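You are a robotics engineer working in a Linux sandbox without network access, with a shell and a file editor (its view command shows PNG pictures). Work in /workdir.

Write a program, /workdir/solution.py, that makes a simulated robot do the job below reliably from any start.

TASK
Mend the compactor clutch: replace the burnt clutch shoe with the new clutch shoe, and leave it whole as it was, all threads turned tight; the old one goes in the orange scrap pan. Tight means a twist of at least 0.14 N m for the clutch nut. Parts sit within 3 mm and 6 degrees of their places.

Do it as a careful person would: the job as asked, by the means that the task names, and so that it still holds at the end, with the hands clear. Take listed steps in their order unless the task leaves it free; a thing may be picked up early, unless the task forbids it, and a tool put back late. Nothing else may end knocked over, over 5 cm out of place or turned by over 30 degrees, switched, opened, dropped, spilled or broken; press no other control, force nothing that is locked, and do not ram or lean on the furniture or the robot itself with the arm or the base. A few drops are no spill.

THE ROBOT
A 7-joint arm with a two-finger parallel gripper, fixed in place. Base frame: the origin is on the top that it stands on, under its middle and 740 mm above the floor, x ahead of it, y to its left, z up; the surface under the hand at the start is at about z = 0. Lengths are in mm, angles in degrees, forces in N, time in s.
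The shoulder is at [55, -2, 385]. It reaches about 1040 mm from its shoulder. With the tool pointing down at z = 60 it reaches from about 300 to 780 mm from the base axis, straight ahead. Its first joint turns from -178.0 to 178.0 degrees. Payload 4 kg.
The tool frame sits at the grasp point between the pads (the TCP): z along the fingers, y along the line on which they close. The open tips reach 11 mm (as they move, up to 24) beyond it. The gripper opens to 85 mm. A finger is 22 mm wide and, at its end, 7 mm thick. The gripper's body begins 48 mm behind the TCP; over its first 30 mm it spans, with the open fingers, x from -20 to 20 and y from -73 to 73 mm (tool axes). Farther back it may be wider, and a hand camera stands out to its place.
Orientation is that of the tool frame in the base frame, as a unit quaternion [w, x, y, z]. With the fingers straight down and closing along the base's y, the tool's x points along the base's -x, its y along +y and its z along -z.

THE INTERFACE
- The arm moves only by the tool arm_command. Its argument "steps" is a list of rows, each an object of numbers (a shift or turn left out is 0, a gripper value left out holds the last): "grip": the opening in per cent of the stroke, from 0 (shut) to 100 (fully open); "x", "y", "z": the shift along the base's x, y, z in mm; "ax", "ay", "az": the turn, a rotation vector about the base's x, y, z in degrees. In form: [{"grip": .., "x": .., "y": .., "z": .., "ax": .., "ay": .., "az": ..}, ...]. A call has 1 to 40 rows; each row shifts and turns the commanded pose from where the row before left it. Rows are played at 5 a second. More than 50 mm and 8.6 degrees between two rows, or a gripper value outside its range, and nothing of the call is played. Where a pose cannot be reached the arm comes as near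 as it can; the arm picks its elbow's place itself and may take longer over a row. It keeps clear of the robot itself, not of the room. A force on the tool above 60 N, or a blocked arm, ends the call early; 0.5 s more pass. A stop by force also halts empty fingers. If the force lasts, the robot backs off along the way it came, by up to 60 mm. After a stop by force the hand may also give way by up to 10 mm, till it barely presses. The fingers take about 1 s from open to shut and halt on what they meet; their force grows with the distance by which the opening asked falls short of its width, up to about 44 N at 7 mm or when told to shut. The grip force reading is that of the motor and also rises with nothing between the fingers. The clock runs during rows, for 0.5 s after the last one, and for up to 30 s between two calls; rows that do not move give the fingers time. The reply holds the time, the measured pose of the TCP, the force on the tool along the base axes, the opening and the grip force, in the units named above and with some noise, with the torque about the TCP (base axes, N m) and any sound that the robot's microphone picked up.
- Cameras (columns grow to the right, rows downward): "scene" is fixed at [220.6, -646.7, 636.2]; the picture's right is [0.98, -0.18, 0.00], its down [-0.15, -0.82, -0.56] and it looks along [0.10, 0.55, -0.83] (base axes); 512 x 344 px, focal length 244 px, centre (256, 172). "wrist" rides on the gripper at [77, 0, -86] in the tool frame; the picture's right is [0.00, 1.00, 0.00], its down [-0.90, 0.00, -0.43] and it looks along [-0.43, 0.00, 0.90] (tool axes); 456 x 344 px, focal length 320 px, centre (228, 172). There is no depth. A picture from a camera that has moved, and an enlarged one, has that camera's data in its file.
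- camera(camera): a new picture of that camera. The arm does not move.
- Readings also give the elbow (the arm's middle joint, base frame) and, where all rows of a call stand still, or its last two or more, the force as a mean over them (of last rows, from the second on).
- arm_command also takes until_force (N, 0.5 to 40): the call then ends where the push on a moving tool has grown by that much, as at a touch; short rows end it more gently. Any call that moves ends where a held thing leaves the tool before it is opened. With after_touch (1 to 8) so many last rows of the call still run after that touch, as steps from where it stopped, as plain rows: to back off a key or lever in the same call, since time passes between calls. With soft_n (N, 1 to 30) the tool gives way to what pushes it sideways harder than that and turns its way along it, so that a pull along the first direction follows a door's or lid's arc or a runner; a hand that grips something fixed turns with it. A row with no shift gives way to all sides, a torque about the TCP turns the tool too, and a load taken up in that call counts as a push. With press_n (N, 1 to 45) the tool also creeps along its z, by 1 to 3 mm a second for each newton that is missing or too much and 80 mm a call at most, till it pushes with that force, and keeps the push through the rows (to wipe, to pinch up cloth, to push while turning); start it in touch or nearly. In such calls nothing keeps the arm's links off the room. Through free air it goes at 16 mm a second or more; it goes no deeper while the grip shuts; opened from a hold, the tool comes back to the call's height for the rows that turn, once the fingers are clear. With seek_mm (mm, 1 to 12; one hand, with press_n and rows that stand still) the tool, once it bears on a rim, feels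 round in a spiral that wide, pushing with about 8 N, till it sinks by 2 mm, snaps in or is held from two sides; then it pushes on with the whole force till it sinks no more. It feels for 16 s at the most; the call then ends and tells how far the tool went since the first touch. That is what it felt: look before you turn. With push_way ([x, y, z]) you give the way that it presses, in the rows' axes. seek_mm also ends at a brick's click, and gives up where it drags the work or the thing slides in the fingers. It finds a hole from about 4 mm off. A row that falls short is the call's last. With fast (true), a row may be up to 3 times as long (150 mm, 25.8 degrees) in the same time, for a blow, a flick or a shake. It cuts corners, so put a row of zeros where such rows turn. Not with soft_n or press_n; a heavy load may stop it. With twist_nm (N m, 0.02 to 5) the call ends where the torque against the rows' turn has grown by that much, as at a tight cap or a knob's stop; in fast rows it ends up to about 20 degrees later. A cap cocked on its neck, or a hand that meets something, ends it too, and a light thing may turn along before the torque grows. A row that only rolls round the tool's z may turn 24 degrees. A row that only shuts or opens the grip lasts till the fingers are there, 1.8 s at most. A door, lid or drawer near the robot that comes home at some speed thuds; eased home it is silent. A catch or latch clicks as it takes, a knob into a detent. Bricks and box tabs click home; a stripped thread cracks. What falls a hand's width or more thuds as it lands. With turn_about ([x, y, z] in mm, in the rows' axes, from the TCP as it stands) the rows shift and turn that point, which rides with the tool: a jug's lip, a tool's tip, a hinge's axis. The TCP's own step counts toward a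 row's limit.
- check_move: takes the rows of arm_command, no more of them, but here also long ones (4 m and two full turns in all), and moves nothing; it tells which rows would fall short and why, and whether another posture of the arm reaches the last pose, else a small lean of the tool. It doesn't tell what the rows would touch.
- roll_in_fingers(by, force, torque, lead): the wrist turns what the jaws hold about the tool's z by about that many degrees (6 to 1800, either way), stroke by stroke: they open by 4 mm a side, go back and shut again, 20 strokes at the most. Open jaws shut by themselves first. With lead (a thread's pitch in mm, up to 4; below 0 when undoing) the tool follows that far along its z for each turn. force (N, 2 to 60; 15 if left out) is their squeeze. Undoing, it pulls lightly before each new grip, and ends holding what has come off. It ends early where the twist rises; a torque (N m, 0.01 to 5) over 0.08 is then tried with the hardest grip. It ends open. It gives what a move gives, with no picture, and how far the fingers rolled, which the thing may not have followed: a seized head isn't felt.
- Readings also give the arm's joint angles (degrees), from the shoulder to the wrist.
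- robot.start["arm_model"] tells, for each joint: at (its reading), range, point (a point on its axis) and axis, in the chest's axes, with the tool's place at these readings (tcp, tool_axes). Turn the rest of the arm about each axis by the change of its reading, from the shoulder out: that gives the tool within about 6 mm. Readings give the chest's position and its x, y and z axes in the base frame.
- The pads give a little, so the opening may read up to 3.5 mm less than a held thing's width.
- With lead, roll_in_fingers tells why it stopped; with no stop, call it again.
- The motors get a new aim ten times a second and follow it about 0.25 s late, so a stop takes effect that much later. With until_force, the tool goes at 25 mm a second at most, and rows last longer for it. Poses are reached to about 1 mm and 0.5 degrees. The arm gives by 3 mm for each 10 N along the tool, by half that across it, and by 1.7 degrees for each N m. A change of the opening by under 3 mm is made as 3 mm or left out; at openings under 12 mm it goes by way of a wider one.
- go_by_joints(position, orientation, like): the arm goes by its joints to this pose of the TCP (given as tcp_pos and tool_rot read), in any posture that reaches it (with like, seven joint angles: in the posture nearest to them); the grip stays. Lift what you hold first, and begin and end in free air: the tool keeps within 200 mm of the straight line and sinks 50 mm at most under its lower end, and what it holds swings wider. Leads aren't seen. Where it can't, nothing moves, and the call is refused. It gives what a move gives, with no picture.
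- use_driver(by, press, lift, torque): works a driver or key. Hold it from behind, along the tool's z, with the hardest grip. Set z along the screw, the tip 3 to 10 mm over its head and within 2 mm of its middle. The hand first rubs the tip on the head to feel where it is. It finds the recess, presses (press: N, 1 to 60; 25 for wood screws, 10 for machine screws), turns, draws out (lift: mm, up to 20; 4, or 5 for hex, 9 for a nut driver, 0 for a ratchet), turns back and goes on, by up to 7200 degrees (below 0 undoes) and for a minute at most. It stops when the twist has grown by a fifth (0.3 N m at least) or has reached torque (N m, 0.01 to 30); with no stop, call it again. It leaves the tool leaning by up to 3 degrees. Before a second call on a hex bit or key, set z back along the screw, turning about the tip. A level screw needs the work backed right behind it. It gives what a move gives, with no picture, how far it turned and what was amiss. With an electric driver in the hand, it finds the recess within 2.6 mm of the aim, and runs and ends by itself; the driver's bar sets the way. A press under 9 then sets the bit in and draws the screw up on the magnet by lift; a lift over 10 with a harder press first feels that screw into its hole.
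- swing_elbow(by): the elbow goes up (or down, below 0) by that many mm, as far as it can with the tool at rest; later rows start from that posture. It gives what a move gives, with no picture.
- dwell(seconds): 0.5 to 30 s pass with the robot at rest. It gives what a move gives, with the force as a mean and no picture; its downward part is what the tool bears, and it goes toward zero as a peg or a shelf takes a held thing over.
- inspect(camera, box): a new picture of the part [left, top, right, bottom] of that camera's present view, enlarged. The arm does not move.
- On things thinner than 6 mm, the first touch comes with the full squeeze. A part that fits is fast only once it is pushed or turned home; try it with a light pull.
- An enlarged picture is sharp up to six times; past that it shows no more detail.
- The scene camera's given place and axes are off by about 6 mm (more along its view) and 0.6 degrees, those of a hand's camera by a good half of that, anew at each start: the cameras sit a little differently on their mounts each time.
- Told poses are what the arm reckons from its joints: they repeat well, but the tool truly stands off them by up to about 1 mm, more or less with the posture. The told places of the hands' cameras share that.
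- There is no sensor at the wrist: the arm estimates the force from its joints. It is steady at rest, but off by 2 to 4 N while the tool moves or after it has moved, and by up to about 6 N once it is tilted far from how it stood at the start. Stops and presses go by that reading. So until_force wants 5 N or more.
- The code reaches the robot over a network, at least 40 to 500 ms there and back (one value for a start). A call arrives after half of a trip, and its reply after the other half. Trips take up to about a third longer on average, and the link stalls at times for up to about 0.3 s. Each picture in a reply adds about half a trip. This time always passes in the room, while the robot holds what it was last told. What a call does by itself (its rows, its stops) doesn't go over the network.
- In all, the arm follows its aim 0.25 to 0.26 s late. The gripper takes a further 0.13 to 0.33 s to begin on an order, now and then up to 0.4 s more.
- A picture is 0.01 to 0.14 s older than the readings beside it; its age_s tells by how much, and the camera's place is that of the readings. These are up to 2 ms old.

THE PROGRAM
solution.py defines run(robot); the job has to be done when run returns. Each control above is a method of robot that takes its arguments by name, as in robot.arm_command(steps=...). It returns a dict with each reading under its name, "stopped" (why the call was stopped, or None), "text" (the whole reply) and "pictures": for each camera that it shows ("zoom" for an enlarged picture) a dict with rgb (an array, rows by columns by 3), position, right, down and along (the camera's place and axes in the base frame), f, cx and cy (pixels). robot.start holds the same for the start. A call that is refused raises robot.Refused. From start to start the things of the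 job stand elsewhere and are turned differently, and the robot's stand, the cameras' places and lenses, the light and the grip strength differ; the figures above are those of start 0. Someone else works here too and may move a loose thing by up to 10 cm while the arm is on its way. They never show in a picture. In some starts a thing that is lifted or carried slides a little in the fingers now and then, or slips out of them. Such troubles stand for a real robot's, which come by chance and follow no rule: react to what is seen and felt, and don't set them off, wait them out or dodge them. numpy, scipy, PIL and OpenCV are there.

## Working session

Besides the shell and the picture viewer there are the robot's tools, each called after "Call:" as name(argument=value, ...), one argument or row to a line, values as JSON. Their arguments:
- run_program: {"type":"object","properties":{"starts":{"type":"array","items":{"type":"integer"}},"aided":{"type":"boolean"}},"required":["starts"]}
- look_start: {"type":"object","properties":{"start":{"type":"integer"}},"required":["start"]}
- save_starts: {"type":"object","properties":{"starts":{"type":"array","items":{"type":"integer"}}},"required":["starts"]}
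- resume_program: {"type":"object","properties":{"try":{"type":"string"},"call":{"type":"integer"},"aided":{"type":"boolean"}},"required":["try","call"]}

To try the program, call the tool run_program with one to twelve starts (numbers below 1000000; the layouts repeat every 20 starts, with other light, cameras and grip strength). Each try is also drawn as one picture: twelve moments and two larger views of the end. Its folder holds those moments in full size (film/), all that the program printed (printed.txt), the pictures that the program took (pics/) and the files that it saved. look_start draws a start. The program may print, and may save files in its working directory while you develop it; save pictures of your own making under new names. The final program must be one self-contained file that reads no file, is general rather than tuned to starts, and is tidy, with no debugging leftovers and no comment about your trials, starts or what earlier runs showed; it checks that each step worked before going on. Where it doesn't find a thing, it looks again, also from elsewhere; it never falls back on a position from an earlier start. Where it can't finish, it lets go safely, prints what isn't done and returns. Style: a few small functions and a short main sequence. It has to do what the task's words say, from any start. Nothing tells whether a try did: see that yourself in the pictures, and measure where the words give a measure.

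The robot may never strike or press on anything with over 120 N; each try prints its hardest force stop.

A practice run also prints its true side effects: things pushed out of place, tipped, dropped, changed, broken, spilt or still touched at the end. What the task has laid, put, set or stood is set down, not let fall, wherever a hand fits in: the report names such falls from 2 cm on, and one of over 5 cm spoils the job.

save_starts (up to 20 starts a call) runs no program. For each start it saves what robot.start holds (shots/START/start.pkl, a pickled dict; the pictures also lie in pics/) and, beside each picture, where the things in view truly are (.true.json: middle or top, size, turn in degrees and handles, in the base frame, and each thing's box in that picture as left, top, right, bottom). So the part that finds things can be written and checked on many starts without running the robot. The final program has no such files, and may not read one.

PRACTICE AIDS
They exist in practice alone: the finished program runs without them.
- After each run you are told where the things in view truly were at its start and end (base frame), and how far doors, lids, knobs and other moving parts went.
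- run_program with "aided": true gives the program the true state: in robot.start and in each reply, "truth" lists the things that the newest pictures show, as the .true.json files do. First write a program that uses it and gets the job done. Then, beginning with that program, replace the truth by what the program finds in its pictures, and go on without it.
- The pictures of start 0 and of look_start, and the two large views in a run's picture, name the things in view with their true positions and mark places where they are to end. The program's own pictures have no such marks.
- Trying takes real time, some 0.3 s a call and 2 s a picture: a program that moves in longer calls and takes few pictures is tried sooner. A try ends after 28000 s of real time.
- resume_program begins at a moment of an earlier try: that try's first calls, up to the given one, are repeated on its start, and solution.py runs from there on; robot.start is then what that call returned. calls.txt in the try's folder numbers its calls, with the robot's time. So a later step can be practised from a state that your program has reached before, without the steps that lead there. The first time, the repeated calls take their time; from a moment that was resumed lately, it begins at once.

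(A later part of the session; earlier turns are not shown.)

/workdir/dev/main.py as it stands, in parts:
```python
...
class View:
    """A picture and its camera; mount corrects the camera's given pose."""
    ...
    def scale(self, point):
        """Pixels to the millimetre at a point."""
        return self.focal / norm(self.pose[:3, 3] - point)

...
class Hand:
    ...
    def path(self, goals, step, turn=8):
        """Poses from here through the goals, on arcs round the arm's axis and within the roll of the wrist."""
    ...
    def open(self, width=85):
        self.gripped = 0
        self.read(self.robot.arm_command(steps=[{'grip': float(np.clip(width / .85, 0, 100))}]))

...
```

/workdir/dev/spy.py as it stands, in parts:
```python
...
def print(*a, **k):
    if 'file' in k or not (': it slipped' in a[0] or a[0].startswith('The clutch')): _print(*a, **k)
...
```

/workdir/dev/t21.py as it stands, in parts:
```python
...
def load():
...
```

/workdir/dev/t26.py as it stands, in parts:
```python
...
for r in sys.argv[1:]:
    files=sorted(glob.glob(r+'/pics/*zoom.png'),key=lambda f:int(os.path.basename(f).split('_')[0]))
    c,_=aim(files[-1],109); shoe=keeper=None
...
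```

```bash
cd /workdir/dev; cat > t27.py <<'E'
"""For each run: the shoe just fitted, the keeper just fitted, and the nut at the end."""
import sys,glob,os,json,numpy as np,cv2
from main import *
tiles=[]
def aim(f,z):
    v=View(dict(json.load(open(f[:-4]+'.json')),rgb=np.zeros((344,456,3))))
    ray=v.pose[:3,:3]@np.r_[(v.size/2-v.centre)/v.focal,1]
    return (v.pose[:3,3]+ray*(z-v.pose[2,3])/ray[2])[:2],v
for r in sys.argv[2:]:
    files=sorted(glob.glob(r+'/pics/*zoom.png'),key=lambda f:int(os.path.basename(f).split('_')[0]))
    c,_=aim(files[-1],109); shoe=keeper=None; ki=len(files)
    for i,f in enumerate(files):
        if i<20: continue
        at,v=aim(f,69); half=172/v.scale(np.r_[at,69])
        if norm(at-c)<8 and 230<v.pose[2,3]<252 and 55<half<66: keeper=f; ki=i
    for f in files[20:ki]:
        at,v=aim(f,53); half=172/v.scale(np.r_[at,53])
        if 30<norm(at-c)<55 and 230<v.pose[2,3]<252 and 44<half<56: shoe=f
    print(r,shoe,keeper,files[-1])
    t=np.vstack([cv2.resize(cv2.imread(f),(300,226),interpolation=cv2.INTER_AREA) if f else np.zeros((226,300,3),np.uint8) for f in (shoe,keeper,files[-1])])
    cv2.putText(t,r.split('start')[1],(4,18),0,.6,(0,255,255),2); tiles.append(t)
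cv2.imwrite(sys.argv[1],np.vstack([np.hstack(tiles[k:k+5]) for k in range(0,len(tiles),5)]))
E
python t27.py /tmp/m46.png ../runs/046_start20*; python t27.py /tmp/m45.png ../runs/045_start20*
```

```text
../runs/046_start2000 ../runs/046_start2000/pics/185_zoom.png ../runs/046_start2000/pics/209_zoom.png ../runs/046_start2000/pics/288_zoom.png
../runs/046_start2001 ../runs/046_start2001/pics/175_zoom.png ../runs/046_start2001/pics/198_zoom.png ../runs/046_start2001/pics/278_zoom.png
../runs/046_start2002 ../runs/046_start2002/pics/186_zoom.png ../runs/046_start2002/pics/209_zoom.png ../runs/046_start2002/pics/289_zoom.png
../runs/046_start2003 ../runs/046_start2003/pics/185_zoom.png ../runs/046_start2003/pics/209_zoom.png ../runs/046_start2003/pics/288_zoom.png
../runs/046_start2004 ../runs/046_start2004/pics/208_zoom.png ../runs/046_start2004/pics/245_zoom.png ../runs/046_start2004/pics/324_zoom.png
../runs/046_start2005 ../runs/046_start2005/pics/178_zoom.png ../runs/046_start2005/pics/202_zoom.png ../runs/046_start2005/pics/285_zoom.png
../runs/046_start2006 ../runs/046_start2006/pics/181_zoom.png ../runs/046_start2006/pics/204_zoom.png ../runs/046_start2006/pics/284_zoom.png
../runs/046_start2007 ../runs/046_start2007/pics/186_zoom.png ../runs/046_start2007/pics/209_zoom.png ../runs/046_start2007/pics/288_zoom.png
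../runs/046_start2008 ../runs/046_start2008/pics/178_zoom.png ../runs/046_start2008/pics/201_zoom.png ../runs/046_start2008/pics/281_zoom.png
../runs/046_start2009 ../runs/046_start2009/pics/185_zoom.png ../runs/046_start2009/pics/208_zoom.png ../runs/046_start2009/pics/300_zoom.png
../runs/045_start2010 ../runs/045_start2010/pics/228_zoom.png ../runs/045_start2010/pics/253_zoom.png ../runs/045_start2010/pics/361_zoom.png
../runs/045_start2011 ../runs/045_start2011/pics/177_zoom.png ../runs/045_start2011/pics/201_zoom.png ../runs/045_start2011/pics/280_zoom.png
../runs/045_start2012 ../runs/045_start2012/pics/199_zoom.png ../runs/045_start2012/pics/222_zoom.png ../runs/045_start2012/pics/301_zoom.png
../runs/045_start2013 ../runs/045_start2013/pics/177_zoom.png ../runs/045_start2013/pics/200_zoom.png ../runs/045_start2013/pics/280_zoom.png
../runs/045_start2014 ../runs/045_start2014/pics/178_zoom.png ../runs/045_start2014/pics/202_zoom.png ../runs/045_start2014/pics/281_zoom.png
../runs/045_start2015 ../runs/045_start2015/pics/213_zoom.png ../runs/045_start2015/pics/236_zoom.png ../runs/045_start2015/pics/315_zoom.png
../runs/045_start2016 ../runs/045_start2016/pics/188_zoom.png ../runs/045_start2016/pics/211_zoom.png ../runs/045_start2016/pics/290_zoom.png
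../runs/045_start2017 ../runs/045_start2017/pics/176_zoom.png ../runs/045_start2017/pics/200_zoom.png ../runs/045_start2017/pics/279_zoom.png
../runs/045_start2018 ../runs/045_start2018/pics/177_zoom.png ../runs/045_start2018/pics/201_zoom.png ../runs/045_start2018/pics/280_zoom.png
../runs/045_start2019 ../runs/045_start2019/pics/187_zoom.png ../runs/045_start2019/pics/210_zoom.png ../runs/045_start2019/pics/302_zoom.png
```

View /tmp/m46.png

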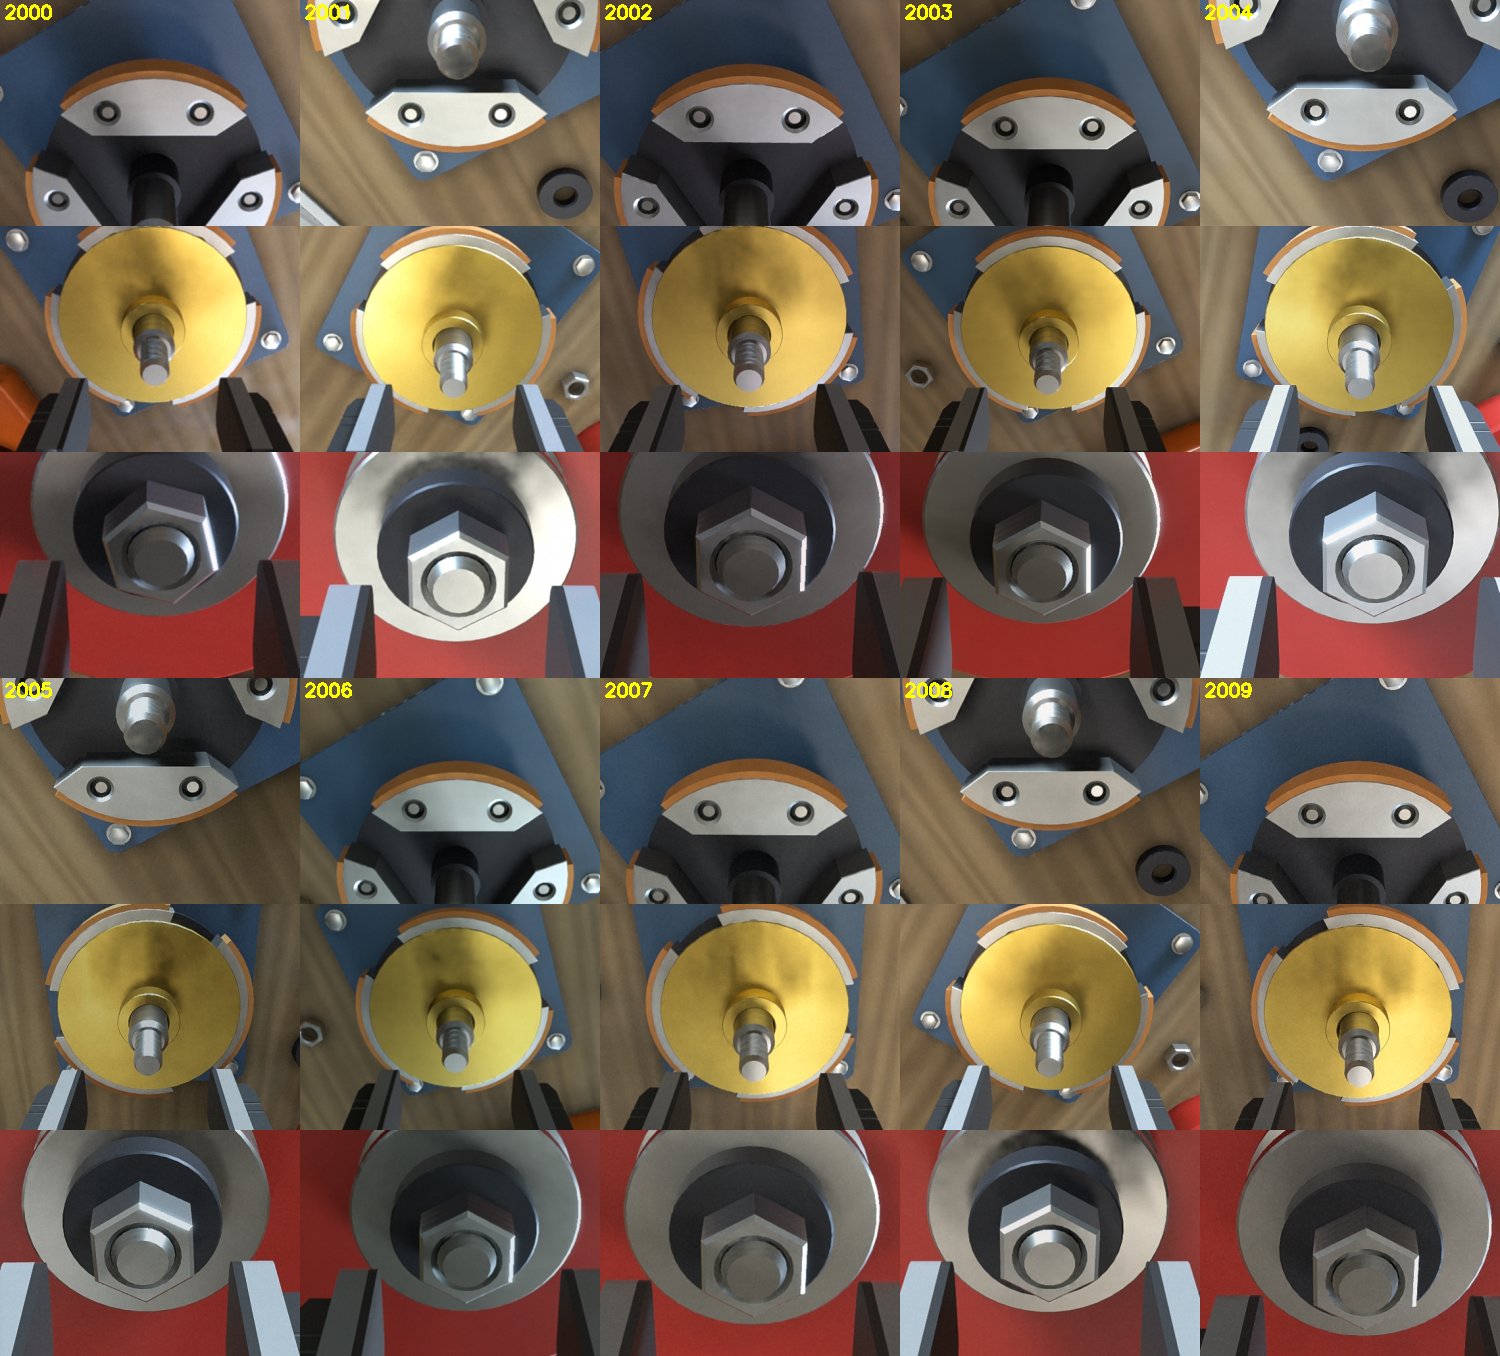

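View /tmp/m45.png

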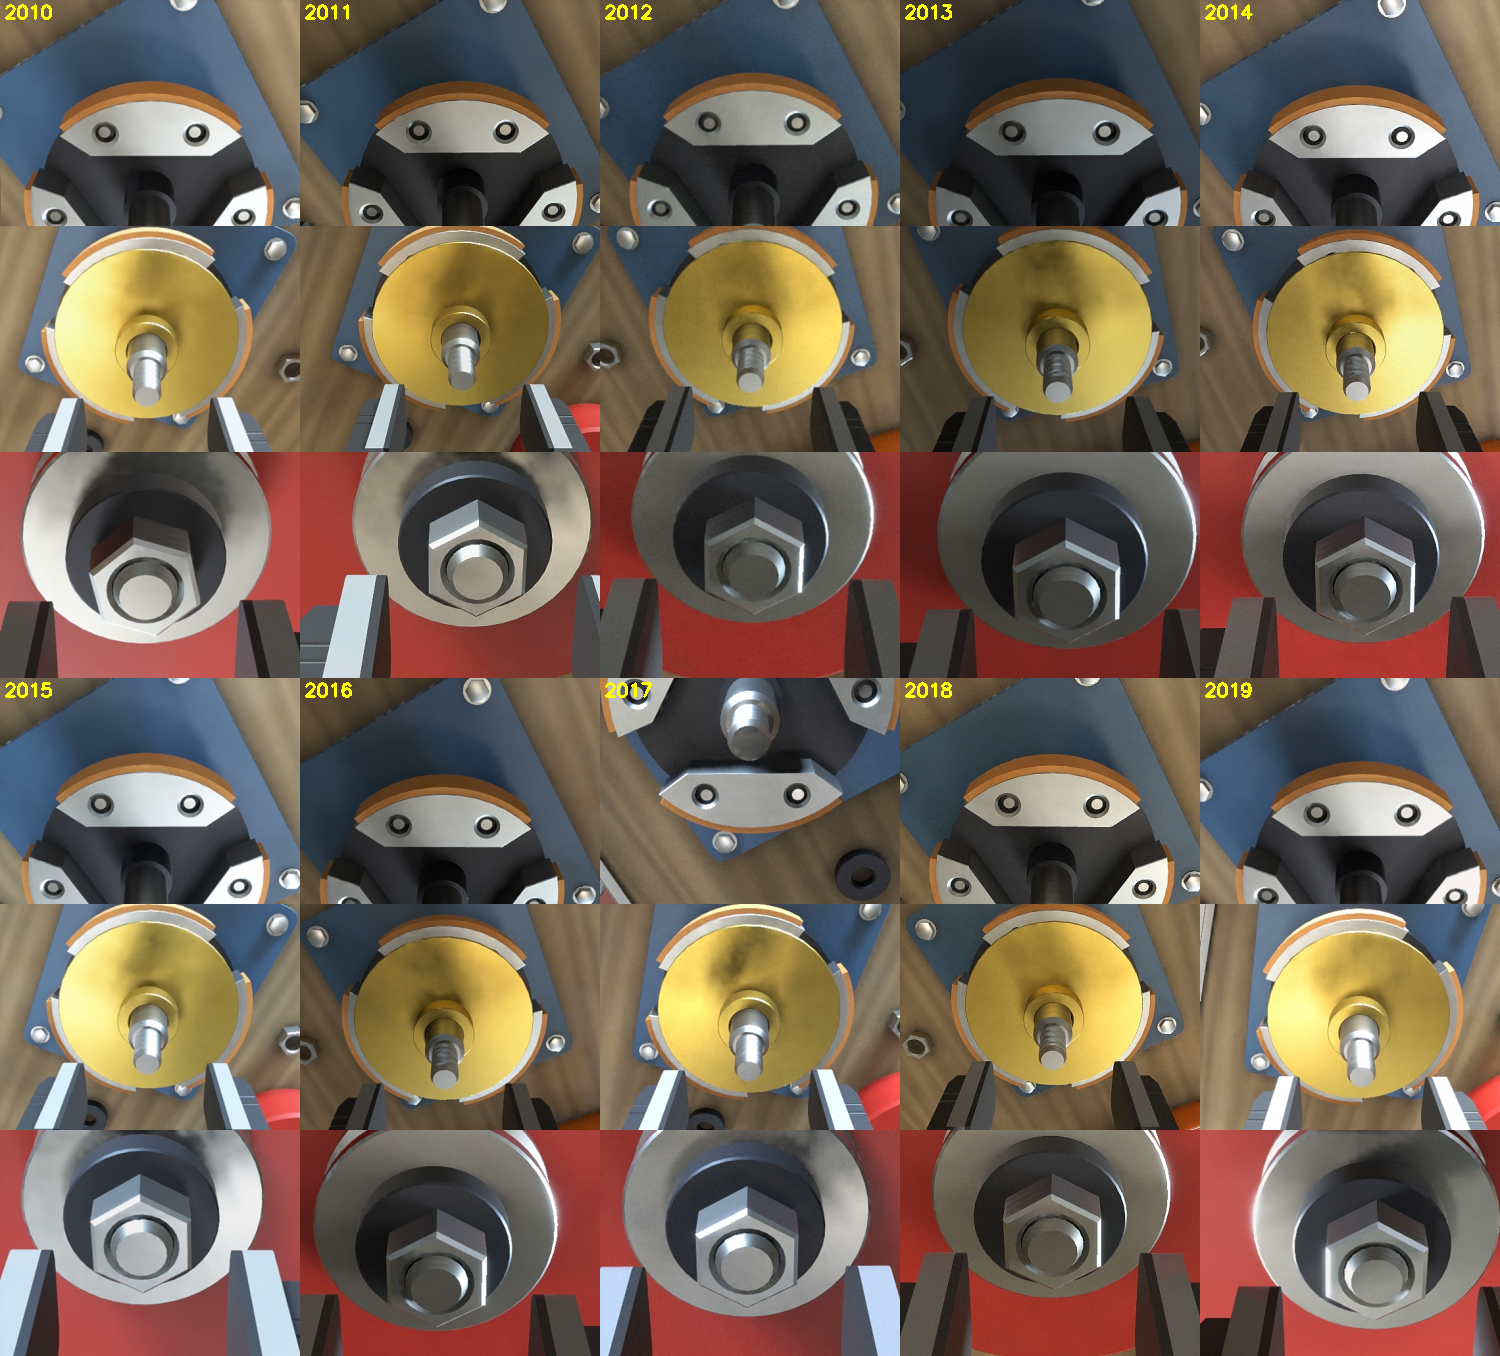

